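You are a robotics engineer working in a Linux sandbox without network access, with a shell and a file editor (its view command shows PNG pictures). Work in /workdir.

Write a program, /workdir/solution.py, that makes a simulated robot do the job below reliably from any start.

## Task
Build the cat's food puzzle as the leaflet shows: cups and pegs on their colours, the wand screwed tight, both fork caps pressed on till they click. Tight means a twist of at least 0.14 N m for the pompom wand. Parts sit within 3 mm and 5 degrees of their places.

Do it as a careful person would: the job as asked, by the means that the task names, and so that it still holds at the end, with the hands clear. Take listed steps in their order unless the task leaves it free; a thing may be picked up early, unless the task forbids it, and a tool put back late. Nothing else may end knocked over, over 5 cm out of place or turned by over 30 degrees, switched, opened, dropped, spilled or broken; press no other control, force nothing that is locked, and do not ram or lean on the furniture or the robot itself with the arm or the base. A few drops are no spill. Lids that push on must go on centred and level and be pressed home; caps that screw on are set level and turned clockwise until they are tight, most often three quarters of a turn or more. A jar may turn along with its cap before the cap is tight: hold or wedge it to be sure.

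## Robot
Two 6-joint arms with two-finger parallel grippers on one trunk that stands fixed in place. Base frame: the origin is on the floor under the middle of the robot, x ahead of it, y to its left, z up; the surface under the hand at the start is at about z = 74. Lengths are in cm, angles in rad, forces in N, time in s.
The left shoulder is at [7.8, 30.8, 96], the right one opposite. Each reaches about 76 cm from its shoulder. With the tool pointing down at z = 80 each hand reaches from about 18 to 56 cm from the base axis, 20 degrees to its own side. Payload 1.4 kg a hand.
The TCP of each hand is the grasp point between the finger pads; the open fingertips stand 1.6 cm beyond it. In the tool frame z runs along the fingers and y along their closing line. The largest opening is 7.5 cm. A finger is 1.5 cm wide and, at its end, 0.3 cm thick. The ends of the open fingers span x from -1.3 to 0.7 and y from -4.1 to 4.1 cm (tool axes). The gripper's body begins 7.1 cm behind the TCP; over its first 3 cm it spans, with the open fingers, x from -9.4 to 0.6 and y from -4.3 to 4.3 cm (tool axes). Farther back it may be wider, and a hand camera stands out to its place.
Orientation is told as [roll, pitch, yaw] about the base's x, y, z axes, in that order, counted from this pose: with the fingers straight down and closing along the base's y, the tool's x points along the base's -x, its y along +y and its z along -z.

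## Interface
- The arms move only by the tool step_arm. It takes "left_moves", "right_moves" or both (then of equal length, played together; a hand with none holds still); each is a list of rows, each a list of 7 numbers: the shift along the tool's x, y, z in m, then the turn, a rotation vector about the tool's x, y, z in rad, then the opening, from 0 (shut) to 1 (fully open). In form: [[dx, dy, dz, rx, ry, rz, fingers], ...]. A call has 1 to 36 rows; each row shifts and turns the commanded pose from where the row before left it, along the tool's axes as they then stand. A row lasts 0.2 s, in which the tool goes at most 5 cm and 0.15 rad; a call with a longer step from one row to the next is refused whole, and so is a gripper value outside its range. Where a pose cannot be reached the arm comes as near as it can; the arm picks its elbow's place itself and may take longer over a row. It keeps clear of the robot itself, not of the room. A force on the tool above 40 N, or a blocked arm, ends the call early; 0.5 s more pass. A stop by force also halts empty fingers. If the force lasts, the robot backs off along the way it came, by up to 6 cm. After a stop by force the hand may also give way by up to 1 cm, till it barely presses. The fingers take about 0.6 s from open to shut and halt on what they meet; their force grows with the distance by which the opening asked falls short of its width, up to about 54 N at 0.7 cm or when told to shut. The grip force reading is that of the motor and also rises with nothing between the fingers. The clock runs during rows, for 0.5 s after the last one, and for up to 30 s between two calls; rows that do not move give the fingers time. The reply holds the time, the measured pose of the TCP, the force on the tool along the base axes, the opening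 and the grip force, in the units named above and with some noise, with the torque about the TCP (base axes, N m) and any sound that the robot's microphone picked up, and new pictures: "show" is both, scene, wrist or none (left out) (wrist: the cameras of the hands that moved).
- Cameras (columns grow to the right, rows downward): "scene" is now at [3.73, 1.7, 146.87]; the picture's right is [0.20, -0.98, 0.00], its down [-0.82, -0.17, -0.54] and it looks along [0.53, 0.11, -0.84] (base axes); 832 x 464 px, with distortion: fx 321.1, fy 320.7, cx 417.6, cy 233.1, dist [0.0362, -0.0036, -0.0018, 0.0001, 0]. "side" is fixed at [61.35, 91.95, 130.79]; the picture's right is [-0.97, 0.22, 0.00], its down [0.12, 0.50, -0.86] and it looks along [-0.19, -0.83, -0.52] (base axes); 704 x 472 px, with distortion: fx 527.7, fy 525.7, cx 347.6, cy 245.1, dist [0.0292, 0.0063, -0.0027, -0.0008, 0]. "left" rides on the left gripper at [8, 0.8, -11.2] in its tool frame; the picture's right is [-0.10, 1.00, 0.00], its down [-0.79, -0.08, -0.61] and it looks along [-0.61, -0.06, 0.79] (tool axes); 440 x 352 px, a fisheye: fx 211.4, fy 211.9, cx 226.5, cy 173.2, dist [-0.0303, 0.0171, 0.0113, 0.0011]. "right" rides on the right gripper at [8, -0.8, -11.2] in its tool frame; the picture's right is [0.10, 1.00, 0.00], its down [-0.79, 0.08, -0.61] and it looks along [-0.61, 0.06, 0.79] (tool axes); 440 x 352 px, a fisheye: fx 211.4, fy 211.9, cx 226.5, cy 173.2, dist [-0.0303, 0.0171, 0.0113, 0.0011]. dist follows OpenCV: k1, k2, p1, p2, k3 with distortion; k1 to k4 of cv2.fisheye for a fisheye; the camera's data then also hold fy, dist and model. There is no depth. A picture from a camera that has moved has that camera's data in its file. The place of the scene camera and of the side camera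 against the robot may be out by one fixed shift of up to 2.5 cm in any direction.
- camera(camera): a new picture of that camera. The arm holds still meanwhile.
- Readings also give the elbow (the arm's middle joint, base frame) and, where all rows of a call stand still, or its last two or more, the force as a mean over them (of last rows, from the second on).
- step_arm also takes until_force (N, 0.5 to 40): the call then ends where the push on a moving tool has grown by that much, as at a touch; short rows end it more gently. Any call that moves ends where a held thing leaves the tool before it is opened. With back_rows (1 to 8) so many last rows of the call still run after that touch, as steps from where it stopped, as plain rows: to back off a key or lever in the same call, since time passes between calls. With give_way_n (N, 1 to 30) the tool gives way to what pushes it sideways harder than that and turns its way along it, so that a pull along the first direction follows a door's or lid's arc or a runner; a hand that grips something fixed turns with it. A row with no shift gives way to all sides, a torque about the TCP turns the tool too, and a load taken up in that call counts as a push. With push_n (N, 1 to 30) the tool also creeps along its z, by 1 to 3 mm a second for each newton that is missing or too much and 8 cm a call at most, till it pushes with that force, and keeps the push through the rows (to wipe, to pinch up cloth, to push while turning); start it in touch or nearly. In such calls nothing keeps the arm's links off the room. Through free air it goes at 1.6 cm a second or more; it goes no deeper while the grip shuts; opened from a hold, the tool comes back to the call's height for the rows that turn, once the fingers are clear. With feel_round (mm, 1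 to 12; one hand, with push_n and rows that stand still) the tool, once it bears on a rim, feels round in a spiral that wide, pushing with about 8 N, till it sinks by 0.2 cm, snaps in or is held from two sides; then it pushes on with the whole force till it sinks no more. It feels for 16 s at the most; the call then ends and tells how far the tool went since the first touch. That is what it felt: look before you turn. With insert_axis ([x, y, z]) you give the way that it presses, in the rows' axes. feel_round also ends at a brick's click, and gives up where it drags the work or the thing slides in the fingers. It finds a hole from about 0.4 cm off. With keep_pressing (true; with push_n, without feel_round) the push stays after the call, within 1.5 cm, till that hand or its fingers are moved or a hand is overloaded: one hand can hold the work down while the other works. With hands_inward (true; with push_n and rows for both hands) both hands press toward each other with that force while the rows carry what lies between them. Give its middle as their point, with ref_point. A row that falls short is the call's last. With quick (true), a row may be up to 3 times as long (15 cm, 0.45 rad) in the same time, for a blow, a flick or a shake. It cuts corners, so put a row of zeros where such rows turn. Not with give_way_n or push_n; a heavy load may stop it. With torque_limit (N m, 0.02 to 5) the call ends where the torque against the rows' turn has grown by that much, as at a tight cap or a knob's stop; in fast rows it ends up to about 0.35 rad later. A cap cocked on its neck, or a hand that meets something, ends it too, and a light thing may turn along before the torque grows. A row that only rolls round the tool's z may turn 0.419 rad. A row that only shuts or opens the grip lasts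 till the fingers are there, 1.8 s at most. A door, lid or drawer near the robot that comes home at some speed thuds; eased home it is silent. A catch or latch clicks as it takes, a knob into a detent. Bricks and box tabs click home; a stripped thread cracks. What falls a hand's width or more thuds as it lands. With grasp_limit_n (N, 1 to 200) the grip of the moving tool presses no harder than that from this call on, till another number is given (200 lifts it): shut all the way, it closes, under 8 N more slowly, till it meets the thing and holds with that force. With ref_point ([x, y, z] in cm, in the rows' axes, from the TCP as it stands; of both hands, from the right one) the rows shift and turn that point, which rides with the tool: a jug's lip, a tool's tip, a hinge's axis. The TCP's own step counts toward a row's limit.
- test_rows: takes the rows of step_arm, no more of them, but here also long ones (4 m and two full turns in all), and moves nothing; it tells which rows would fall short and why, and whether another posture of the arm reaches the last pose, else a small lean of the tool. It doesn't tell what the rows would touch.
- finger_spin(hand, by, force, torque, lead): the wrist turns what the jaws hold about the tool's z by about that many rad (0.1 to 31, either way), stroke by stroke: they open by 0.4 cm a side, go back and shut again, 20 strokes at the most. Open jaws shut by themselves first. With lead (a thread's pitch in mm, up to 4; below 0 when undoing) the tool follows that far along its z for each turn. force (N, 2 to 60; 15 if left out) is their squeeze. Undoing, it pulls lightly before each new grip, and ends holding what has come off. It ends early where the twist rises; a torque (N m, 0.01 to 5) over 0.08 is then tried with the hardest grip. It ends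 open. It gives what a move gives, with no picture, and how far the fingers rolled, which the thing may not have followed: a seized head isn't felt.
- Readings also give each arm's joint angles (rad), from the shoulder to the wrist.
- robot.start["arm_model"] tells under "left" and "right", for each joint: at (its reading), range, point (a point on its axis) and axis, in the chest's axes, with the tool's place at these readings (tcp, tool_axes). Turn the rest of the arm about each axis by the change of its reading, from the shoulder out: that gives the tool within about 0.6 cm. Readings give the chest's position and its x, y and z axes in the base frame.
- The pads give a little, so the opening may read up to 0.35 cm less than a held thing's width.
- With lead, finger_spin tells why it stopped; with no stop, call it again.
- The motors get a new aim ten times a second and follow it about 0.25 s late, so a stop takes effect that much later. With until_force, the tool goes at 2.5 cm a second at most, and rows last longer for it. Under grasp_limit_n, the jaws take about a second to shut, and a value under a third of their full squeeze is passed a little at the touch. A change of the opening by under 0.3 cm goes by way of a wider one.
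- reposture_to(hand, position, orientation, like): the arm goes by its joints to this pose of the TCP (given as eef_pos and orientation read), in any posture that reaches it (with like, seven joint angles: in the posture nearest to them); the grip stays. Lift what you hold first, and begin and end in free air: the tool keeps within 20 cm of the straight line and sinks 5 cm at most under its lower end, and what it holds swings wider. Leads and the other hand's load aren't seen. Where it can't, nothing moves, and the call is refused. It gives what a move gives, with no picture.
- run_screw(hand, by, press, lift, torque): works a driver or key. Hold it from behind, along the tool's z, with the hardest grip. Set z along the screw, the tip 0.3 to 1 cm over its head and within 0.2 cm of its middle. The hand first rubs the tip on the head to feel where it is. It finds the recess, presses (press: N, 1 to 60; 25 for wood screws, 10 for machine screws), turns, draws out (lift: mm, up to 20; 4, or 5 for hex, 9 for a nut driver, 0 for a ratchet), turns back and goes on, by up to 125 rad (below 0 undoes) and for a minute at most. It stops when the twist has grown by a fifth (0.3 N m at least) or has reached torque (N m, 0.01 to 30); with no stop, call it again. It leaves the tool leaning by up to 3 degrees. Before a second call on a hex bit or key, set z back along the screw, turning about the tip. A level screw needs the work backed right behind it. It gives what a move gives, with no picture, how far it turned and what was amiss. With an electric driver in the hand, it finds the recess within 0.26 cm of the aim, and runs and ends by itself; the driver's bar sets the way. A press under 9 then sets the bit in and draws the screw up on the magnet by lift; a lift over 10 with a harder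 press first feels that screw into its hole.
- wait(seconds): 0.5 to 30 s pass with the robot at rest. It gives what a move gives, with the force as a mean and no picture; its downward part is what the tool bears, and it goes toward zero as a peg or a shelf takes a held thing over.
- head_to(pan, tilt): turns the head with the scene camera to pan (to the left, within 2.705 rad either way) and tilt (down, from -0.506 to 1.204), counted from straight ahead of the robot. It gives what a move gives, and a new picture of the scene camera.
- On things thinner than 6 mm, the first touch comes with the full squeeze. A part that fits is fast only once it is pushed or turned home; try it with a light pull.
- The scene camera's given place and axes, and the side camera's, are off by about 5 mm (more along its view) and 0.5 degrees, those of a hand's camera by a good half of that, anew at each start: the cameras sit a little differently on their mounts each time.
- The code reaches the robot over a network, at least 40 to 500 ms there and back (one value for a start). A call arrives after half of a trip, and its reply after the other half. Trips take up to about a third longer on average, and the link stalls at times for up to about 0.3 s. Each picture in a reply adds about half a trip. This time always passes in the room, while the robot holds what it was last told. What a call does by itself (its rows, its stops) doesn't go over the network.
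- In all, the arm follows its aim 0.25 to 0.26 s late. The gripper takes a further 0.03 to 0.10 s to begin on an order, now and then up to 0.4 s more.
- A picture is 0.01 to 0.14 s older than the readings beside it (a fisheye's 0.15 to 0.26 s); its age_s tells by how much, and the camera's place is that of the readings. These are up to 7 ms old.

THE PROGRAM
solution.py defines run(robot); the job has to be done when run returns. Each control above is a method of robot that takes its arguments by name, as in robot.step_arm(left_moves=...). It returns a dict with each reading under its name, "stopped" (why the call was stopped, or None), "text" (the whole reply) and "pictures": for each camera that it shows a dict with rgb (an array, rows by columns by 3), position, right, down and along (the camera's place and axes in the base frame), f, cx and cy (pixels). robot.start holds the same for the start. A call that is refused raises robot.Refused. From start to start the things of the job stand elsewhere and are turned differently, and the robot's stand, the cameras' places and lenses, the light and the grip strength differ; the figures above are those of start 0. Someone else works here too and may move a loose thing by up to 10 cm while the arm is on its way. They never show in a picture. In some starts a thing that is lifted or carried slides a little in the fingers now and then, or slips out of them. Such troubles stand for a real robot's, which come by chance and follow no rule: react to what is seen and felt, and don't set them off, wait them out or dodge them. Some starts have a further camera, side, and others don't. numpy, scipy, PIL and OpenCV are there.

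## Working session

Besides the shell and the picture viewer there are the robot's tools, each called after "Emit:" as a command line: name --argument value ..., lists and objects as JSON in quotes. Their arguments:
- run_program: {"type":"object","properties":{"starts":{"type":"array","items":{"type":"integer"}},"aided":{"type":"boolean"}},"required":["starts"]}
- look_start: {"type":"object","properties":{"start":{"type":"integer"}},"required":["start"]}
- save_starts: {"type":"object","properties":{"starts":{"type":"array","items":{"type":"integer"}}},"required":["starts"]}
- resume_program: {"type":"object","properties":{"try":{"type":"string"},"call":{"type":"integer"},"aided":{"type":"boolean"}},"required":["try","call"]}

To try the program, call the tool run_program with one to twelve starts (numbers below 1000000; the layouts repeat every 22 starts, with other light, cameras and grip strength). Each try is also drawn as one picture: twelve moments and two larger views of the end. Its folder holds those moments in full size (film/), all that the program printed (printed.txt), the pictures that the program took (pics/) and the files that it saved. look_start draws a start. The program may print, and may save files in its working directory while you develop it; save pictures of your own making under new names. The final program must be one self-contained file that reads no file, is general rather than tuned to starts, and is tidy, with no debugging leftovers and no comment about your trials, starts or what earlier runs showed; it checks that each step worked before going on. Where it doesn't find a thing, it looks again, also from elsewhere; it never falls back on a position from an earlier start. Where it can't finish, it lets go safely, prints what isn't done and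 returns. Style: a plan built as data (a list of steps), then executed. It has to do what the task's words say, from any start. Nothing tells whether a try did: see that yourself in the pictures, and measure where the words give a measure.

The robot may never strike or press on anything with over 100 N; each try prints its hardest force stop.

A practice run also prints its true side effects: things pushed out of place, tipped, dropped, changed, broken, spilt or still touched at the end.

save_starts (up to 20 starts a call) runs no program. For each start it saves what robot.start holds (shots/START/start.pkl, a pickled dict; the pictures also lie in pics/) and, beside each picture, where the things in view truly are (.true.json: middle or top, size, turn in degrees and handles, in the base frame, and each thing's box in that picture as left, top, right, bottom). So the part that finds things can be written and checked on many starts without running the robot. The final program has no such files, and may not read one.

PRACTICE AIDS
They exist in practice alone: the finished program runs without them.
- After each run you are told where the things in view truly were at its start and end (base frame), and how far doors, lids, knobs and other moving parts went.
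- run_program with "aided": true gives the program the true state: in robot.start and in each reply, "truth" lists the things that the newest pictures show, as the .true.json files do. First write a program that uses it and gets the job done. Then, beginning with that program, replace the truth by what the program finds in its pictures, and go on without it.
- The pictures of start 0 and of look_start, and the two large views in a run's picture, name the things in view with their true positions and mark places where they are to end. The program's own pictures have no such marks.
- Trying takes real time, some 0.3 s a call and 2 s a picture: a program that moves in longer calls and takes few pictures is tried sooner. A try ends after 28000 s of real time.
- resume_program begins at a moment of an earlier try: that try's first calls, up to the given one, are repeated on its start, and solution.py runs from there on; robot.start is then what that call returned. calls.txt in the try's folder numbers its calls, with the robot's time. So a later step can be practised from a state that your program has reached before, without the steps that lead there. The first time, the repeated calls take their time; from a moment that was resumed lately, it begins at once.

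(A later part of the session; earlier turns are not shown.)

```bash
cd /workdir && cat src/a_geometry.py src/b_shapes.py
```

```text
"""Builds the cat's food puzzle with two arms, a head camera and two hand cameras.

Lengths are in cm and angles in rad. A pose is a 4 x 4 matrix in the base frame.
"""
import functools
import itertools
import math
from dataclasses import dataclass, field

import cv2
import numpy as np
from scipy.linalg import block_diag
from scipy.ndimage import gaussian_filter1d
from scipy.spatial import ConvexHull
from scipy.spatial.transform import Rotation

# ----------------------------------------------------------------------------- geometry

DEG = math.pi / 180
UP = np.array([0.0, 0.0, 1.0])
DOWN = np.diag([-1.0, 1.0, -1.0])


def rot(v):
    return cv2.Rodrigues(np.asarray(v, float))[0]


def rotvec(R):
    return Rotation.from_matrix(R).as_rotvec()


def rx(a):
    return rot([a, 0, 0])


def ry(a):
    return rot([0, a, 0])


def rz(a):
    return rot([0, 0, a])


def pose(R=None, p=(0, 0, 0)):
    T = np.eye(4)
    if R is not None:
        T[:3, :3] = R
    T[:3, 3] = p
    return T


def at(x, y, z, yaw=0.0):
    return pose(rz(yaw), (x, y, z))


def inv(T):
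    return pose(T[:3, :3].T, -T[:3, :3].T @ T[:3, 3])


def apply(T, points):
    return np.asarray(points, float) @ T[:3, :3].T + T[:3, 3]


def shifted(T, d):
    return pose(T[:3, :3], T[:3, 3] + d)


def raised(T, h):
    return shifted(T, h * UP)


def nudged(T, twist):
    """T turned about its own origin by twist[:3] and shifted by twist[3:], both in base axes."""
    return pose(rot(twist[:3]) @ T[:3, :3], T[:3, 3] + twist[3:])


def between(A, B):
    """The twist that nudges A to B."""
    return np.r_[rotvec(B[:3, :3] @ A[:3, :3].T), B[:3, 3] - A[:3, 3]]


def turned(T, v, about):
    R = rot(v)
    return pose(R @ T[:3, :3], about + R @ (T[:3, 3] - about))


def norm(v):
    return float(np.linalg.norm(v))


def unit(v):
    return v / (np.linalg.norm(v, axis=-1, keepdims=True) + 1e-12)


def wrap(a):
    return (a + math.pi) % (2 * math.pi) - math.pi


def heading(T):
    return math.atan2(T[1, 0], T[0, 0])


def angle(u, v):
    return math.acos(np.clip(unit(u) @ unit(v), -1, 1))


def aligning(u, v):
    """The rotation vector that takes direction u to v."""
    return unit(np.cross(u, v)) * angle(u, v)


def tool_axes(yaw, tilt=0.0):
    """Fingers closing level, pointing down and leaning by tilt toward the heading yaw."""
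    return rz(yaw) @ ry(-tilt) @ DOWN


# ----------------------------------------------------------------------------- kinematics

SIDE = {"left": 1.0, "right": -1.0}
JOINT_RANGE = np.array([[-2.58, 3.01], [-1.53, 2.05], [0.035, 3.05], [-1.535, 1.535], [0.035, 3.1], [-2.059, 2.059]])
UPPER_ARM, FOREARM, FOREARM_BEND = 26.4, math.hypot(24.5, 6.0), math.atan2(6.0, 24.5)
FLANGE = np.array([[0, 0, 1], [0, 1, 0], [-1, 0, 0.0]])


def arm_base(side):
    return np.array([6.0, 30.0 * SIDE[side], 96.0])


def forward(side, q):
    """The tool's pose at these joint angles, and the places of the elbow and the wrist."""
    s = SIDE[side]
    R = rz(-s * q[0])
    elbow = arm_base(side) + R @ [2, 0, 0] + R @ ry(q[1]) @ [0, 0, UPPER_ARM]
    R = R @ ry(q[1] + q[2] - math.pi / 2)
    wrist = elbow + R @ [24.5, 0, 6.0]
    R = R @ ry(q[3])
    hand = wrist + R @ [7.4, 0, 0]
    R = R @ rz(s * (q[4] - math.pi / 2)) @ rx(-s * q[5])
    return pose(R @ FLANGE, hand + R @ [16.63, 0, -4.4]), elbow, wrist


def joints(side, T):
    """Joint angles for one tool pose or a stack of them, and the reach to spare in cm."""
    s = SIDE[side]
    y, z = T[..., :3, 1], T[..., :3, 2]
    w = T[..., :3, 3] - 4.4 * T[..., :3, 0] - 16.63 * z - arm_base(side)
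    swing = np.arctan2(w[..., 1], w[..., 0])
    c, n = np.cos(swing), np.sin(swing)
    aside = np.arcsin(np.clip(c * z[..., 1] - n * z[..., 0], -1, 1))
    pitch = np.arctan2(-z[..., 2], c * z[..., 0] + n * z[..., 1])
    out = np.hypot(w[..., 0], w[..., 1]) - 2 - 7.4 * np.cos(pitch)
    high = w[..., 2] + 7.4 * np.sin(pitch)
    span = np.hypot(out, high)
    bend = np.arccos(np.clip((span**2 - UPPER_ARM**2 - FOREARM**2) / (2 * UPPER_ARM * FOREARM), -1, 1))
    shoulder = np.arctan2(out, high) - np.arctan2(FOREARM * np.sin(bend), UPPER_ARM + FOREARM * np.cos(bend))
    elbow = bend + FOREARM_BEND
    y_out, y_side = c * y[..., 0] + n * y[..., 1], c * y[..., 1] - n * y[..., 0]
    y_along = np.cos(pitch) * y_out - np.sin(pitch) * y[..., 2]
    roll = np.arctan2(np.sin(pitch) * y_out + np.cos(pitch) * y[..., 2], np.cos(aside) * y_side - np.sin(aside) * y_along)
    q = np.stack([-s * swing, shoulder, elbow, pitch - shoulder - elbow + math.pi / 2, math.pi / 2 + s * aside, -s * roll], -1)
    return q, UPPER_ARM + FOREARM - span


def room(side, T, offsets):
    """How far inside the arm's range a pose lies, in cm; a joint's degree counts as a quarter of a cm."""
    q, spare = joints(side, T)
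    inside = np.minimum(q - np.maximum(offsets, 0) - JOINT_RANGE[:, 0], JOINT_RANGE[:, 1] - q + np.minimum(offsets, 0)).min(-1)
    return np.minimum(spare, inside / DEG / 4)


# ----------------------------------------------------------------------------- shapes

TABLE = 74.0
COLOURS = {
    "table": (150, 151, 156), "wood": (225, 197, 148), "edge": (150, 115, 70), "hole": (75, 48, 22), "dark": (88, 62, 48),
    "pit": (22, 14, 10), "fork": (195, 148, 88), "black": (36, 36, 40), "white": (232, 232, 232), "steel": (175, 185, 200),
    "pink": (218, 155, 182), "purple": (100, 60, 132), "teal": (35, 105, 105), "orange": (215, 115, 35),
    "green": (68, 124, 70), "red": (175, 35, 28), "yellow": (190, 150, 35), "blue": (28, 70, 140),
    "red ring": (215, 75, 60), "yellow ring": (230, 208, 80), "blue ring": (68, 115, 175),
    "orange ring": (230, 152, 75), "green ring": (88, 148, 80), "robot": (52, 52, 54), "paper": (232, 228, 218),
}


class Solid:
    """A convex piece: the planes of its faces, and points along its edges with the two faces that meet there."""

    def __init__(self, corners, colour=None, ball=False, spacing=0.2):
        self.corners, self.colour, self.ball = np.asarray(corners, float), colour, ball
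        hull = ConvexHull(self.corners)
        self.planes, face = np.unique(np.round(hull.equations, 5) + 0.0, axis=0, return_inverse=True)
        face = face.ravel()
        self.middle = (self.corners.min(0) + self.corners.max(0)) / 2
        self.radius = np.linalg.norm(self.corners - self.middle, axis=1).max()
        points, tangents, faces = [], [], []
        for i, (simplex, neighbours) in enumerate(zip(hull.simplices, hull.neighbors)):
            for k, j in enumerate(neighbours):
                if j > i and self.planes[face[i], :3] @ self.planes[face[j], :3] < 0.9999:
                    a, b = self.corners[np.delete(simplex, k)]
                    n = max(1, round(norm(b - a) / spacing))
                    points.append(a + (b - a) * (np.arange(n)[:, None] + 0.5) / n)
                    tangents += [unit(b - a)] * n
                    faces += [(face[i], face[j])] * n
        self.points, self.tangents, self.faces = np.concatenate(points), np.array(tangents), np.array(faces)

    def silhouette(self, eye):
        if self.ball:
            d = eye - self.middle
            u = unit(np.cross(d, [0.3, 0.5, 0.8]))
            ring = circle(1, 48) @ [u, np.cross(unit(d), u)]
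            lean = min(self.radius / norm(d), 0.9)
            return self.middle + self.radius * (ring * math.sqrt(1 - lean**2) + unit(d) * lean), np.cross(unit(d), ring), ring
        front = (self.planes[:, :3] @ eye + self.planes[:, 3] > 0)[self.faces]
        rim = front[:, 0] != front[:, 1]
        return self.points[rim], self.tangents[rim], self.planes[self.faces[rim], :3].sum(1)

    def distance(self, points):
        return (points @ self.planes[:, :3].T + self.planes[:, 3]).max(-1)


def circle(r, n=32):
    a = np.arange(n) * 2 * math.pi / n
    return r * np.c_[np.cos(a), np.sin(a)]


def box(x, y, z, colour=None, spacing=0.2):
    """A box; each side is given by its two ends or by half its length."""
    return Solid(list(itertools.product(*[s if np.ndim(s) else (-s, s) for s in (x, y, z)])), colour, spacing=spacing)


def lathe(profile, colour=None, n=32, T=np.eye(4)):
    return Solid(apply(T, [(*p, z) for r, z in profile for p in circle(r, n)]), colour)


def slab(profile, half, colour=None):
    return Solid([(x, y, z) for y, z in profile for x in (-half, half)], colour)


def ball(r, z, colour):
    corners = [(*p, z + r * math.sin(a)) for a in np.linspace(-1.4, 1.4, 9) for p in circle(r * math.cos(a), 12)]
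    return Solid(corners, colour, ball=True)


def marking(corners, z, inside, outside, spacing=0.25):
    """A level, anticlockwise outline with a known colour on either side."""
    rows = []
    for a, b in zip(corners, np.roll(corners, -1, 0)):
        n, t = max(1, round(norm(b - a) / spacing)), unit(b - a)
        rows += [(*(a + (b - a) * (i + 0.5) / n), z, *t, 0, t[1], -t[0], 0, *COLOURS[inside], *COLOURS[outside]) for i in range(n)]
    return np.array(rows)


def disc(x, y, r):
    n = max(12, round(r * 24))
    return circle(r / math.cos(math.pi / n), n) + (x, y)


def oblong(x, y, dx, dy):
    return np.array([(x - dx, y - dy), (x + dx, y - dy), (x + dx, y + dy), (x - dx, y + dy)])


class Shape:
    """Convex solids and markings that make up a thing."""

    def __init__(self, solids, markings=()):
        self.solids = solids
        self.markings = np.concatenate(markings) if len(markings) else np.zeros((0, 15))
        self.corners = np.concatenate([s.corners for s in solids])
        self.middle = (self.corners.min(0) + self.corners.max(0)) / 2
        self.radius = np.linalg.norm(self.corners - self.middle, axis=1).max()

    def edges(self, eye):
        parts = [np.c_[np.hstack(rim), np.zeros((len(rim[0]), 3))] for rim in (s.silhouette(eye) for s in self.solids)]
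        m = self.markings[self.markings[:, 2] < eye[2]]
        rows = np.concatenate(parts + [np.c_[m[:, :9], tone(m[:, 9:12]) - tone(m[:, 12:])]])
        return rows[:, :3], rows[:, 3:6], rows[:, 6:9], rows[:, 9:]

    def distance(self, points):
        return np.min([s.distance(points) for s in self.solids], 0)


@dataclass(eq=False)
class Thing:
    """Something in the room. A vague thing only hides and hinders: its shape is a rough one.

    A thing with a carrier (the board or the holder) stands at the pose local on it and moves with it."""
    kind: str
    shape: Shape
    colour: str
    T: np.ndarray = None
    vague: bool = False
    carrier: object = None
    local: np.ndarray = None

    @property
    def middle(self):
        return apply(self.T, self.shape.middle)

    def put(self, T, carrier=None):
        self.T, self.carrier, self.local = T, carrier, None if carrier is None else inv(carrier.T) @ T


BOARD_TOP, HOLDER_TOP = 2.4, 1.6
STUD = (1.6, 0.0)
FORK_SLOTS = [(-13.6, 5.0), (-2.6, 5.0)]
FENCE_SLOTS = [(6.6, -4.8), (10.2, -4.8), (13.8, -4.8)]
PEG_HOLES = {"green": [(7.0, 3.6), (11.4, 3.6)], "orange": [(4.8, 8.0), (9.2, 8.0), (13.6, 8.0)]}
CUP_WELLS = {"red": (-12.2, -6.6), "yellow": (-6.2, -6.6), "blue": (-0.2, -6.6)}
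HOLDER_PLACES = {
    "fence": [at(u, -5, 0.4) for u in (-9.5, -5.5, -1.5)],
    "fork": [at(u, -5, 0.4) for u in (3.5, 8.5)],
    "tall peg": [at(u, v, 0.5) for u, v in ((-9.5, 3.5), (-0.3, 3.5), (-7.2, 8), (-4.9, 3.5), (-2.6, 8))],
    "wand": [at(7, 4.5, HOLDER_TOP)],
}


def board_shape():
    marks = [marking(disc(*p, 2.8), BOARD_TOP, colour + " ring", "wood") for colour, p in CUP_WELLS.items()]
    marks += [marking(oblong(*p, 0.51, 1.81), BOARD_TOP, "hole", "wood") for p in FORK_SLOTS]
    marks += [marking(oblong(*p, 0.32, 4.22), BOARD_TOP, "hole", "wood", 0.4) for p in FENCE_SLOTS]
    for colour, holes in PEG_HOLES.items():
        marks += [marking(disc(*p, r), BOARD_TOP, inside, "wood") for p in holes for r, inside in ((1.2, colour + " ring"), (0.46, "hole"))]
    return Shape([box(16, 10.5, (0, BOARD_TOP), spacing=0.5)], marks)


def peg_shape(height):
    return Shape([lathe([(0.45, 0), (0.45, 1.1)], n=24), lathe([(0.8, 1.1), (0.8, height - 0.4), (0.45, height)])])


def finger_shape(s):
    cuts = [(1.4, -0.42, 0.25), (0.8, -1.0, 0.41), (-0.5, -2.06, 0.56), (-2.5, -3.1, 1.23), (-4.4, -5.8, 2.08)]
    rings = [[(x, s * y, z) for x in (back, 0.6) for y in (0, thick)] for z, back, thick in cuts]
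    return Shape([Solid(a + b) for a, b in zip(rings, rings[1:])])


LEVEL_AXIS = pose(ry(math.pi / 2) @ rz(math.pi / 6))
SHAPES = {
    "board": board_shape(),
    "holder": Shape([box(12, 10.5, (0, HOLDER_TOP), spacing=0.4)],
                    [marking(disc(*T[:2, 3], 0.5), HOLDER_TOP, "pit", "dark") for T in HOLDER_PLACES["tall peg"][3:]]),
    "leaflet": Shape([Solid([(x, y, z) for y in (-21, 21) for x, z in ((0, 0), (15, 26), (19, 0))], spacing=0.7)]),
    "wand": Shape([lathe([(1.4, 0), (1.4, 0.95), (0.95, 1.4)], "black"), lathe([(0.45, 1.4), (0.45, 9.0)], n=24), ball(1.4, 10.2, "pink")]),
    "fork": Shape([box(0.5, 1.8, (0, 5.55))]
                  + [slab([(s * 1.8, 5), (s * 1.8, 7.4), (s * 0.85, 7.4), (s * 0.45, 7), (s * 0.45, 5)], 0.5) for s in (-1, 1)]),
    "drum": Shape([lathe([(2.45, -4.2), (2.45, 4.2)], n=6, T=LEVEL_AXIS), lathe([(0.4, -5.9), (0.4, 5.9)], "steel", 16, LEVEL_AXIS)]),
    "cap": Shape([box(0.8, 2.1, (0, 1.4))]),
    "short peg": peg_shape(4.5),
    "tall peg": peg_shape(6.8),
    "fence": Shape([box(0.3, 4.2, (0, 3.7))]
                   + [slab([(max(y - 1.4, -4.2), 3.7), (min(y + 1.4, 4.2), 3.7), (y, 4.4)], 0.3) for y in (-4.2, -1.4, 1.4, 4.2)]),
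    "cup": Shape([lathe([(1.95, 0), (2.05, 3.0)], n=48)]),
    "lid": Shape([lathe([(1.75, 0), (1.75, 0.75)]), lathe([(2.25, 0.75), (2.25, 1.0)], n=48),
                  lathe([(0.6, 1.0), (0.6, 2.4)], n=24), lathe([(0.75, 2.4), (0.75, 3.0)], n=24)]),
}
FINGERS = {s: finger_shape(s) for s in (-1, 1)}
PALM = Shape([box((-9.4, 0.7), 7.2, (-9.5, -4.3)), box((-7.3, -1.5), 2.9, (-20, -9))])


def gripper(tool, width, vague=True):
    """The fingers and the palm, as things that show in the hand's own camera."""
    return [Thing("finger", FINGERS[s], "robot", tool @ at(0, s * width / 2, 0), vague) for s in (-1, 1)] + [Thing("palm", PALM, "robot", tool, True)]
```

```bash
cd /workdir && cat src/c_vision.py src/d_world.py src/e_find.py
```

```text
# ----------------------------------------------------------------------------- pictures


class View:
    """One picture with its lens, and the camera's pose as told (given) and as it is believed to be (T)."""

    def __init__(self, picture):
        self.rgb = np.asarray(picture["rgb"])
        self.image = self.rgb.astype(np.float32)
        U, _, V = np.linalg.svd(np.array([picture["right"], picture["down"], picture["along"]], float).T)
        self.given = pose(U @ V, picture["position"])
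        self.T = self.given.copy()
        self.f = np.array([picture["f"], picture.get("fy", picture["f"])], float)
        self.centre = np.array([picture["cx"], picture["cy"]], float)
        self.k = np.r_[np.asarray(picture.get("dist", ()), float), np.zeros(5)][:5]
        self.fisheye = picture.get("model") == "fisheye"
        self.size = np.array(self.rgb.shape[1::-1])
        self.tones = tone(cv2.GaussianBlur(self.image, (0, 0), 0.9)).astype(np.float32)

    @property
    def eye(self):
        return self.T[:3, 3]

    def project(self, points):
        Q, k = (np.asarray(points, float) - self.eye) @ self.T[:3, :3], self.k
        if self.fisheye:
            r = np.hypot(Q[..., 0], Q[..., 1]) + 1e-9
            t = np.arctan2(r, Q[..., 2])
            s = t * t
            flat = Q[..., :2] * (t * (1 + s * (k[0] + s * (k[1] + s * (k[2] + s * k[3])))) / r)[..., None]
        else:
            depth = np.maximum(Q[..., 2], 1e-3)
            x, y = np.clip(Q[..., 0] / depth, -2, 2), np.clip(Q[..., 1] / depth, -2, 2)
            s = x * x + y * y
            d = 1 + s * (k[0] + s * (k[1] + s * k[4]))
            flat = np.stack([x * d + 2 * k[2] * x * y + k[3] * (s + 2 * x * x),
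                             y * d + k[2] * (s + 2 * y * y) + 2 * k[3] * x * y], -1)
        return flat * self.f + self.centre

    def rays(self, pixels):
        m, k = (np.asarray(pixels, float) - self.centre) / self.f, self.k
        if self.fisheye:
            d = np.linalg.norm(m, axis=-1, keepdims=True) + 1e-9
            t = d
            for _ in range(6):
                s = t * t
                t = d / (1 + s * (k[0] + s * (k[1] + s * (k[2] + s * k[3]))))
            local = np.concatenate([m / d * np.sin(t), np.cos(t)], -1)
        else:
            m = cv2.undistortPoints(m.reshape(-1, 1, 2), np.eye(3), k).reshape(m.shape)
            local = unit(np.concatenate([m, np.ones(m.shape[:-1] + (1,))], -1))
        return local @ self.T[:3, :3].T

    def on_level(self, pixels, z):
        d = self.rays(pixels)
        return self.eye + d * ((z - self.eye[2]) / np.minimum(d[..., 2], -1e-3))[..., None]

    def shows(self, pixels, border=4):
        inside = ((pixels > border) & (pixels < self.size - 1 - border)).all(-1)
        return inside & (np.linalg.norm(pixels - self.centre, axis=-1) < 226 - border) if self.fisheye else inside

    def sample(self, pixels, image=None, how=cv2.INTER_CUBIC):
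        image = self.image if image is None else image
        grid = pixels.reshape(-1, pixels.shape[-2], 2).astype(np.float32)
        values = cv2.remap(image, grid, None, how, borderMode=cv2.BORDER_REPLICATE)
        return values.reshape(pixels.shape[:-1] + image.shape[2:])


def tone(rgb):
    """Log colour as two hue axes and a brightness axis. Differences of tones don't depend on the light's colour."""
    return np.log(np.clip(rgb, 0, 255) + 10.0) @ TONE_AXES


TONE_AXES = np.array([[0.707, 0.408, 0.26], [-0.707, 0.408, 0.26], [0.0, -0.816, 0.26]])


def cast(eye, rays, things, swell=0.0):
    """For each ray: how far off it meets the first thing, that thing's index (-1: none) and its colour."""
    far = np.where(rays[:, 2] < -1e-3, (TABLE - eye[2]) / np.minimum(rays[:, 2], -1e-3), 1e4)
    hit = np.full(len(rays), -1)
    colour = np.tile(np.array(COLOURS["table"], float), (len(rays), 1))
    for i, thing in enumerate(things):
        pad = swell if thing.vague else 0.0
        start, d = apply(inv(thing.T), eye), rays @ thing.T[:3, :3]
        for solid in thing.shape.solids:
            to = solid.middle - start
            near = np.flatnonzero(d @ to > math.sqrt(max(to @ to - (solid.radius + pad) ** 2, 0)) - 1e-6 - (norm(to) < solid.radius + pad) * 1e3)
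            if not len(near):
                continue
            slope = d[near] @ solid.planes[:, :3].T
            t = -(solid.planes[:, :3] @ start + solid.planes[:, 3] - pad) / np.where(abs(slope) < 1e-9, 1e-9, slope)
            enter, leave = np.where(slope < 0, t, -1e9).max(1), np.where(slope >= 0, t, 1e9).min(1)
            first = (enter < leave) & (enter > 0) & (enter < far[near])
            near = near[first]
            far[near], hit[near], colour[near] = enter[first], i, COLOURS[solid.colour or thing.colour]
    return far, hit, colour


@dataclass
class Outline:
    """Points on a thing's visible edges (in its own frame), the edges' normals in the picture and the tone step across them."""
    thing: object
    points: np.ndarray
    normals: np.ndarray
    steps: np.ndarray
    pixels: np.ndarray = None
    found: np.ndarray = None
    like: np.ndarray = None

    def misses(self, view):
        return np.sum((view.project(apply(self.thing.T, self.points)) - self.pixels) * self.normals, 1)

    def agreeing(self, view, within=0.9):
        return self.found & (abs(self.misses(view)) < within) if len(self.points) else np.zeros(0, bool)


def outline(view, thing, things):
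    """What should show of a thing's silhouette and markings among all the things."""
    local, tangent, outward, marked = thing.shape.edges(apply(inv(thing.T), view.eye))
    R = thing.T[:3, :3]
    points = apply(thing.T, local)
    pixels = view.project(points)
    along = view.project(points + 0.02 * tangent @ R.T) - pixels
    normals = unit(along[:, ::-1] * [1, -1])
    normals *= np.sign(np.sum(normals * (view.project(points + 0.02 * outward @ R.T) - pixels), 1))[:, None]
    keep = view.shows(pixels) & ((points - view.eye) @ view.T[:3, 2] > 1)
    cell = np.c_[np.floor(pixels / 2.5), np.round(np.arctan2(normals[:, 1], normals[:, 0]) / 1.6)]
    keep = np.flatnonzero(keep)[np.unique(cell[keep], axis=0, return_index=True)[1]]
    local, points, pixels, normals, marked = local[keep], points[keep], pixels[keep], normals[keep], marked[keep]
    if not len(local):
        return Outline(thing, local, normals, marked, pixels, np.zeros(0, bool))
    things = [thing] + [t for t in things if t is not thing]
    rays = view.rays(pixels + np.array([0, -1.2, 2.0])[:, None, None] * normals)
    far, hit, colour = (a.reshape((3, -1) + a.shape[1:]) for a in cast(view.eye, rays.reshape(-1, 3), things, 0.25))
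    vague = np.array([t.vague for t in things] + [False])[hit]
    depth = np.linalg.norm(points - view.eye, axis=1)
    plain = ~marked.any(1)
    steps = np.where(plain[:, None], tone(colour[1]) - tone(colour[2]), marked)
    keep = (far[0] > depth - 0.25) & (hit[1] == 0) & ~vague[2] & (np.linalg.norm(steps, axis=1) > 0.09)
    keep &= np.where(plain, (hit[2] <= 0) | (far[2] > depth - 0.8), hit[2] == 0)
    return Outline(thing, local[keep], normals[keep], steps[keep], pixels[keep], np.zeros(keep.sum(), bool))


def likeness(seen, wanted):
    """How well tone steps in the picture match the wanted ones, from 0 to about 1."""
    size = np.linalg.norm(wanted, axis=-1)
    along = np.sum(seen * wanted, -1) / size
    return np.clip(along / np.minimum(0.7 * size, 0.35), 0, 1.3) * np.clip(along / (np.linalg.norm(seen, axis=-1) + 0.02), 0, 1) ** 2


def match(view, line, reach):
    """Moves each of an outline's pixels across its edge, by up to reach, to where the picture shows that edge."""
    if not len(line.points):
        return line
    s = np.arange(-reach - 2.5, reach + 2.51, 0.5)
    across = line.pixels[:, None] + s[:, None] * line.normals[:, None]
    side = (line.normals[:, ::-1] * [1, -1])[:, None]
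    profile = np.clip(sum(view.sample(across + k * side) for k in (-0.8, 0, 0.8)) / 3, 0, 255)
    tones = tone(profile)
    step = tones[:, :-6] - tones[:, 6:]
    like = likeness(step, line.steps[:, None])
    strength = np.linalg.norm(step, axis=-1)
    score = like * (0.7 + 0.3 * strength / (strength.max(1, keepdims=True) + 1e-6)) * np.exp(-0.5 * (s[3:-3] / (0.9 * reach)) ** 2)
    rows, j = np.arange(len(score)), score.argmax(1)
    slope = -gaussian_filter1d(np.einsum("nsc,nc->ns", profile, profile[rows, j] - profile[rows, j + 6]), 1.3, axis=1, order=1)
    near = np.clip(j[:, None] + 3 + np.arange(-3, 4), 1, len(s) - 2)
    k = near[rows, slope[rows[:, None], near].argmax(1)]
    a, b, c = slope[rows, k - 1], slope[rows, k], slope[rows, k + 1]
    offset = s[k] + 0.5 * np.clip(0.5 * (a - c) / (a - 2 * b + c - 1e-12), -1, 1)
    line.pixels = line.pixels + offset[:, None] * line.normals
    line.like = np.minimum(like[rows, j], 1)
    line.found = (line.like > 0.28) & (b >= a) & (b >= c)
    return line


def seek(view, line, about, spread, tries=1500, rounds=4):
    """Searches for the twist of a thing about a point that lays its outline best on the picture.

    The columns of spread are the twists it may take, each as long as is likely. Returns their weights and the score."""
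    best, score = np.zeros(spread.shape[1]), 0.0
    if len(line.points) < 6:
        return best, score
    dice = np.random.default_rng(0)
    some = dice.permutation(len(line.points))[:150]
    points, normals, steps = apply(line.thing.T, line.points[some]) - about, line.normals[some], line.steps[some]
    for k in range(rounds):
        weights = np.vstack([best, best + dice.normal(size=(tries, len(best))) * 1.2 * 0.4**k])
        twists = weights @ spread.T
        pixels = view.project(about + points @ Rotation.from_rotvec(twists[:, :3]).as_matrix().transpose(0, 2, 1) + twists[:, None, 3:])
        gap = max(1.3, 2.6 - 0.5 * k)
        inside, outside = (view.sample(pixels + s * gap * normals, view.tones, cv2.INTER_LINEAR) for s in (-1, 1))
        scores = (likeness(inside - outside, steps) * view.shows(pixels)).mean(1) - 0.003 * np.sum(weights**2, 1)
        best, score = weights[scores.argmax()], scores.max()
    return best, score


def levers(view, line, about):
    """How each miss of an outline grows with a twist of its thing about a point."""
    points = apply(line.thing.T, line.points)
    here = view.project(points)
    pull = np.stack([np.sum((view.project(points + 0.01 * e) - here) * line.normals, 1) for e in np.eye(3)], 1) / 0.01
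    return np.c_[np.cross(points - about, pull), pull]


def trust(view, line, reach):
    """Weights of an outline's points in a fit: those far off count little, and many count as fewer."""
    scale = max(0.45, reach / 5)
    return line.found / (1 + (line.misses(view) / scale) ** 2) ** 1.5 / (scale**2 * max(1.5, math.sqrt(line.found.sum()) / 5))


def fit(views, thing, things, freedom, reaches=(6, 4, 2.5, 2)):
    """Fits a thing's pose to pictures. The columns of freedom are the twists it may take, each as long as is likely.

    Returns the share of its outline that the pictures bear out, and the number of those points."""
    start, x = thing.T, np.zeros(freedom.shape[1])
    for reach in reaches:
        lines = [(view, match(view, outline(view, thing, things), reach)) for view in views]
        lines = [(view, line) for view, line in lines if len(line.points)]
        for _ in range(4):
            H, g = np.eye(len(x)), x.copy()
            for view, line in lines:
                J, w = levers(view, line, thing.T[:3, 3]) @ freedom, trust(view, line, reach)
                H += J.T @ (J * w[:, None])
                g += J.T @ (w * line.misses(view))
            x = x - np.linalg.solve(H, g)
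            thing.T = nudged(start, freedom @ x)
    good = sum(int(line.agreeing(view).sum()) for view, line in lines)
    return good / max(1, sum(len(line.points) for _, line in lines)), good


# ----------------------------------------------------------------------------- what is known


def sagged(q, errors):
    """True joint angles from read ones: each joint has an offset, and four of them give under the arm's weight."""
    forearm = q[1] + q[2] - math.pi / 2
    hand = math.cos(forearm + q[3]) * math.sin(q[4])
    load = [0, math.sin(q[1]) + 0.8 * math.cos(forearm) + 0.3 * hand, math.cos(forearm) + 0.4 * hand, hand,
            math.sin(forearm + q[3]) * math.cos(q[4]), 0]
    return q + errors[:6] + load * np.r_[0, errors[6:10], 0]


def slopes(function, x):
    """The twists of a pose for a unit change of each of its arguments."""
    here = function(x)
    return np.array([between(here, function(x + 1e-4 * e)) for e in np.eye(len(x))]).T / 1e-4


def level_freedom(shift, turn):
    return np.diag([0, 0, turn, shift, shift, 0.0])[:, 2:5]


class World:
    """The things on the table, and one joint estimate of the errors of arms and cameras and of the places of board and holder."""

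    SLOTS = {"left": slice(0, 16), "right": slice(16, 32), "head": slice(32, 38), "board": slice(38, 41), "holder": slice(41, 44)}

    def __init__(self):
        arm = [0.04] * 6 + [0.015] * 4 + [0.004] * 3 + [0.25] * 3
        self.x = np.zeros(44)
        self.cov = np.diag(np.r_[arm, arm, [0.01] * 3, [1.5] * 3, [0.1, 3, 3] * 2] ** 2)
        self.board, self.holder = Thing("board", SHAPES["board"], "wood"), Thing("holder", SHAPES["holder"], "dark")
        self.leaflet = Thing("leaflet", SHAPES["leaflet"], "paper")
        self.parts = []

    @property
    def bases(self):
        return [t for t in (self.board, self.holder) if t.T is not None]

    def things(self, without=()):
        return [t for t in (self.board, self.holder, self.leaflet, *self.parts) if t.T is not None and t not in without]

    def arrange(self):
        for base in self.bases:
            yaw, x, y = self.x[self.SLOTS[base.kind]]
            base.T = at(x, y, TABLE, yaw)
        for part in self.parts:
            if part.carrier is not None:
                part.T = part.carrier.T @ part.local

    def loosen(self, base, shift, turn, T=None):
        """Allows for the board or the holder having moved by about so much, or to about T."""
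        slot = self.SLOTS[base.kind]
        self.cov[slot, slot] += np.diag([turn, shift, shift]) ** 2
        if T is not None:
            self.x[slot], base.T = (heading(T), T[0, 3], T[1, 3]), T
            self.arrange()

    def errors(self, source, x=None):
        return (self.x if x is None else x)[self.SLOTS[source]]

    def absorb(self, view, camera, wobble, anchors, things, search=False):
        """Updates the estimate from the edges of the anchors in a picture, and sets the picture's pose.

        camera gives that pose from the estimate, and wobble is the covariance of what a single picture adds to it.
        Returns for each anchor how many points of its outline the picture bears out, and how many should show."""
        x0, n = self.x.copy(), len(self.x)
        cov = block_diag(self.cov, wobble)
        moves_camera = np.c_[slopes(camera, x0), np.eye(6)]
        z = np.zeros(n + 6)

        def place():
            self.x = x0 + z[:n]
            self.arrange()
            view.T = nudged(camera(self.x), z[n:])

        def moves(thing):
            """The twist of a thing against the camera, about the camera, for a change of each unknown."""
            twists = -moves_camera
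            if thing.kind in self.SLOTS:
                twists[2:5, self.SLOTS[thing.kind]] += np.eye(3)
                twists[3:, self.SLOTS[thing.kind].start] += np.cross(UP, view.eye - thing.T[:3, 3])
            return twists

        place()
        if search:
            line = max((outline(view, t, things) for t in anchors), key=lambda line: len(line.points) * (1 + (line.thing is self.board)))
            M = moves(line.thing)
            spread = np.linalg.cholesky(M @ cov @ M.T)
            z = cov @ M.T @ np.linalg.solve(spread.T, seek(view, line, view.eye, spread)[0])
            place()
        prior = H = np.linalg.inv(cov)
        for reach in (5, 3, 2):
            lines = [match(view, outline(view, t, things), reach) for t in anchors]
            for _ in range(3):
                H, g = prior.copy(), prior @ z
                for line in lines:
                    if line.found.sum() > 8:
                        J, w = levers(view, line, view.eye) @ moves(line.thing), trust(view, line, reach)
                        H += J.T @ (J * w[:, None])
                        g += J.T @ (w * line.misses(view))
                z = z - np.linalg.solve(H, g)
                place()
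        counts = [(int(line.agreeing(view).sum()), len(line.points)) for line in lines]
        if all(good > 0.3 * shown for good, shown in counts if shown > 60):
            self.cov = np.linalg.inv(H)[:n, :n]
        else:
            z = np.zeros(n + 6)
            place()
        return counts


# ----------------------------------------------------------------------------- finding things


def resting(kind, R):
    """The pose of a thing that is turned by R and lies on the table, with its middle over the origin."""
    shape = SHAPES[kind]
    return pose(R, np.r_[-(R @ shape.middle)[:2], TABLE - (shape.corners @ R[2]).min()])


UPRIGHT, LYING = np.eye(3), ry(math.pi / 2)
RESTS = {kind: [resting(kind, R) for R in turns] for kind, turns in {
    "wand": [UPRIGHT], "fork": [UPRIGHT, LYING], "drum": [UPRIGHT], "cap": [UPRIGHT], "short peg": [UPRIGHT, LYING],
    "tall peg": [UPRIGHT, LYING], "fence": [UPRIGHT, LYING], "cup": [UPRIGHT, LYING], "lid": [UPRIGHT]}.items()}
ROUND = ("wand", "short peg", "tall peg", "cup", "lid")
CELL = 0.3
AREA = np.stack(np.meshgrid(np.arange(17, 88, CELL), np.arange(-68, 78, CELL), indexing="ij"), -1)


def upright(T):
    return T[2, 2] > 0.95


def table_map(view, height):
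    """The picture as seen from above at a height over the table, in tones against the table's own."""
    pixels = view.project(np.dstack([AREA, np.full(AREA.shape[:2], TABLE + height)]))
    tones, shown = view.sample(pixels, view.tones, cv2.INTER_LINEAR), view.shows(pixels)
    inner = shown & (abs(AREA - (50, 8)) < (26, 52)).all(-1)
    return (tones - np.median(tones[inner], 0)) * shown[..., None] if inner.any() else tones * 0


def blobs(view, colour, radius, height, count):
    """The places where a patch of this colour and about this radius stands out most."""
    tones, wanted = table_map(view, height), tone(np.array(COLOURS[colour])) - tone(np.array(COLOURS["table"]))
    along = tones @ unit(wanted)
    like = np.clip(along / norm(wanted), 0, 1) * np.clip(along / (np.linalg.norm(tones, axis=-1) + 0.02), 0, 1) ** 6
    stands_out = cv2.GaussianBlur(like, (0, 0), 0.6 * radius / CELL) - cv2.GaussianBlur(like, (0, 0), 1.3 * radius / CELL)
    peaks = (stands_out == cv2.dilate(stands_out, np.ones((9, 9)))) & (stands_out > 0.02)
    return AREA[peaks][np.argsort(-stands_out[peaks])][:count]


def shown_well(view, thing, things):
    """How well a picture bears out a thing at its pose, from 0 to about 1."""
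    line = match(view, outline(view, thing, things), 2)
    if len(line.points) < 8:
        return 0.0
    return np.sum(line.found * np.sqrt(line.like) * np.exp(-0.5 * line.misses(view) ** 2)) / (len(line.points) + 3)


def best_pose(view, thing, things, guesses, spread, tries=60, keep=3):
    """Tries out guesses of a thing's pose, each within its spread, and fits the likeliest. Returns the best score and pose."""
    probe, rough, fitted = Thing(thing.kind, thing.shape, thing.colour), [], [(0.0, None)]
    things = [t for t in things if t is not thing]
    for guess in guesses:
        probe.T = guess
        weights, score = seek(view, outline(view, probe, things), guess[:3, 3], spread, tries, 3)
        rough.append((score * (1 if upright(guess) else 0.8), nudged(guess, spread @ weights)))
    for _, probe.T in sorted(rough, key=lambda entry: -entry[0])[:keep]:
        fit([view], probe, things, spread, (3, 2))
        fitted.append((shown_well(view, probe, things) * (1 if upright(probe.T) else 0.92), probe.T))
    return max(fitted, key=lambda entry: entry[0])


def ways_to_lie(kind, place, fallen):
    """The poses in which a part may rest on the table at a place."""
    for rest in RESTS[kind] if fallen or "peg" in kind else RESTS[kind][:1]:
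        turns = 1 if kind in ROUND and upright(rest) else 8 if upright(rest) else 16
        for k in range(turns):
            yield at(*place, 0, k * math.pi / 8) @ rest


def find_on_table(view, part, things, fallen=False, near=None, within=14.0):
    """Looks for a part on the table, apart from the other things. Returns the best score and pose."""
    others = [t for t in things if t is not part]
    height = 2.1 if part.kind == "drum" else min(1.1, part.shape.middle[2])
    places = blobs(view, part.colour, min(2.6, 0.7 * part.shape.radius), height, 80)
    points = np.c_[places, np.full(len(places), TABLE + height)]
    free = cast(view.eye, unit(points - view.eye), others)[0] > np.linalg.norm(points - view.eye, axis=1) + 0.3
    for other in others:
        free &= other.shape.distance(apply(inv(other.T), points)) > (1.0 if other.kind == part.kind else 0.2)
    if near is not None:
        free &= np.linalg.norm(places - near[:2], axis=1) < within
    found = [(0.0, None)]
    for place in places[free][:5]:
        spread = level_freedom(0.22 * part.shape.radius, 0.15)
        found.append(best_pose(view, part, others, ways_to_lie(part.kind, place, fallen), spread, keep=4))
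        if found[-1][0] > 0.65:
            break
    return max(found, key=lambda entry: entry[0])


def find_base(view, base):
    """Looks for the board, or for the holder with its usual load. Returns the best score and pose."""
    solids = list(base.shape.solids)
    if base.kind == "holder":
        solids += [Solid(apply(T, solid.corners), colour) for kind, colour in (("fence", "teal"), ("fork", "fork"))
                   for T in HOLDER_PLACES[kind] for solid in SHAPES[kind].solids[:1]]
    probe, found = Thing(base.kind, Shape(solids, [base.shape.markings]), base.colour), [(0.0, None)]
    for place in blobs(view, base.colour, 9, 2, 6):
        guesses = [at(*place, TABLE, yaw) for yaw in np.arange(0, 2 * math.pi, 12 * DEG)]
        spread = np.c_[level_freedom(2, 0.07), np.r_[0, 0, 0, 1.5 * unit(guesses[0][:3, 3] - view.eye)]]
        score, T = best_pose(view, probe, [], guesses, spread, 150)
        if T is not None:
            guesses = [at(T[0, 3], T[1, 3], TABLE, heading(T) + k * math.pi / 2) for k in range(4)]
            found += [(score, T), best_pose(view, probe, [], guesses, spread * [1, 2, 2, 1], 2000)]
        if max(score for score, _ in found) > 0.65:
            break
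    score, T = max(found, key=lambda entry: entry[0])
    return score, None if T is None else at(T[0, 3], T[1, 3], TABLE, heading(T))


def find_leaflet(view, leaflet, things):
    guesses = [at(x, y, TABLE) for x in range(58, 86, 6) for y in range(-24, 41, 8)]
    return best_pose(view, leaflet, things, guesses, level_freedom(3, 0.1), 150)
```

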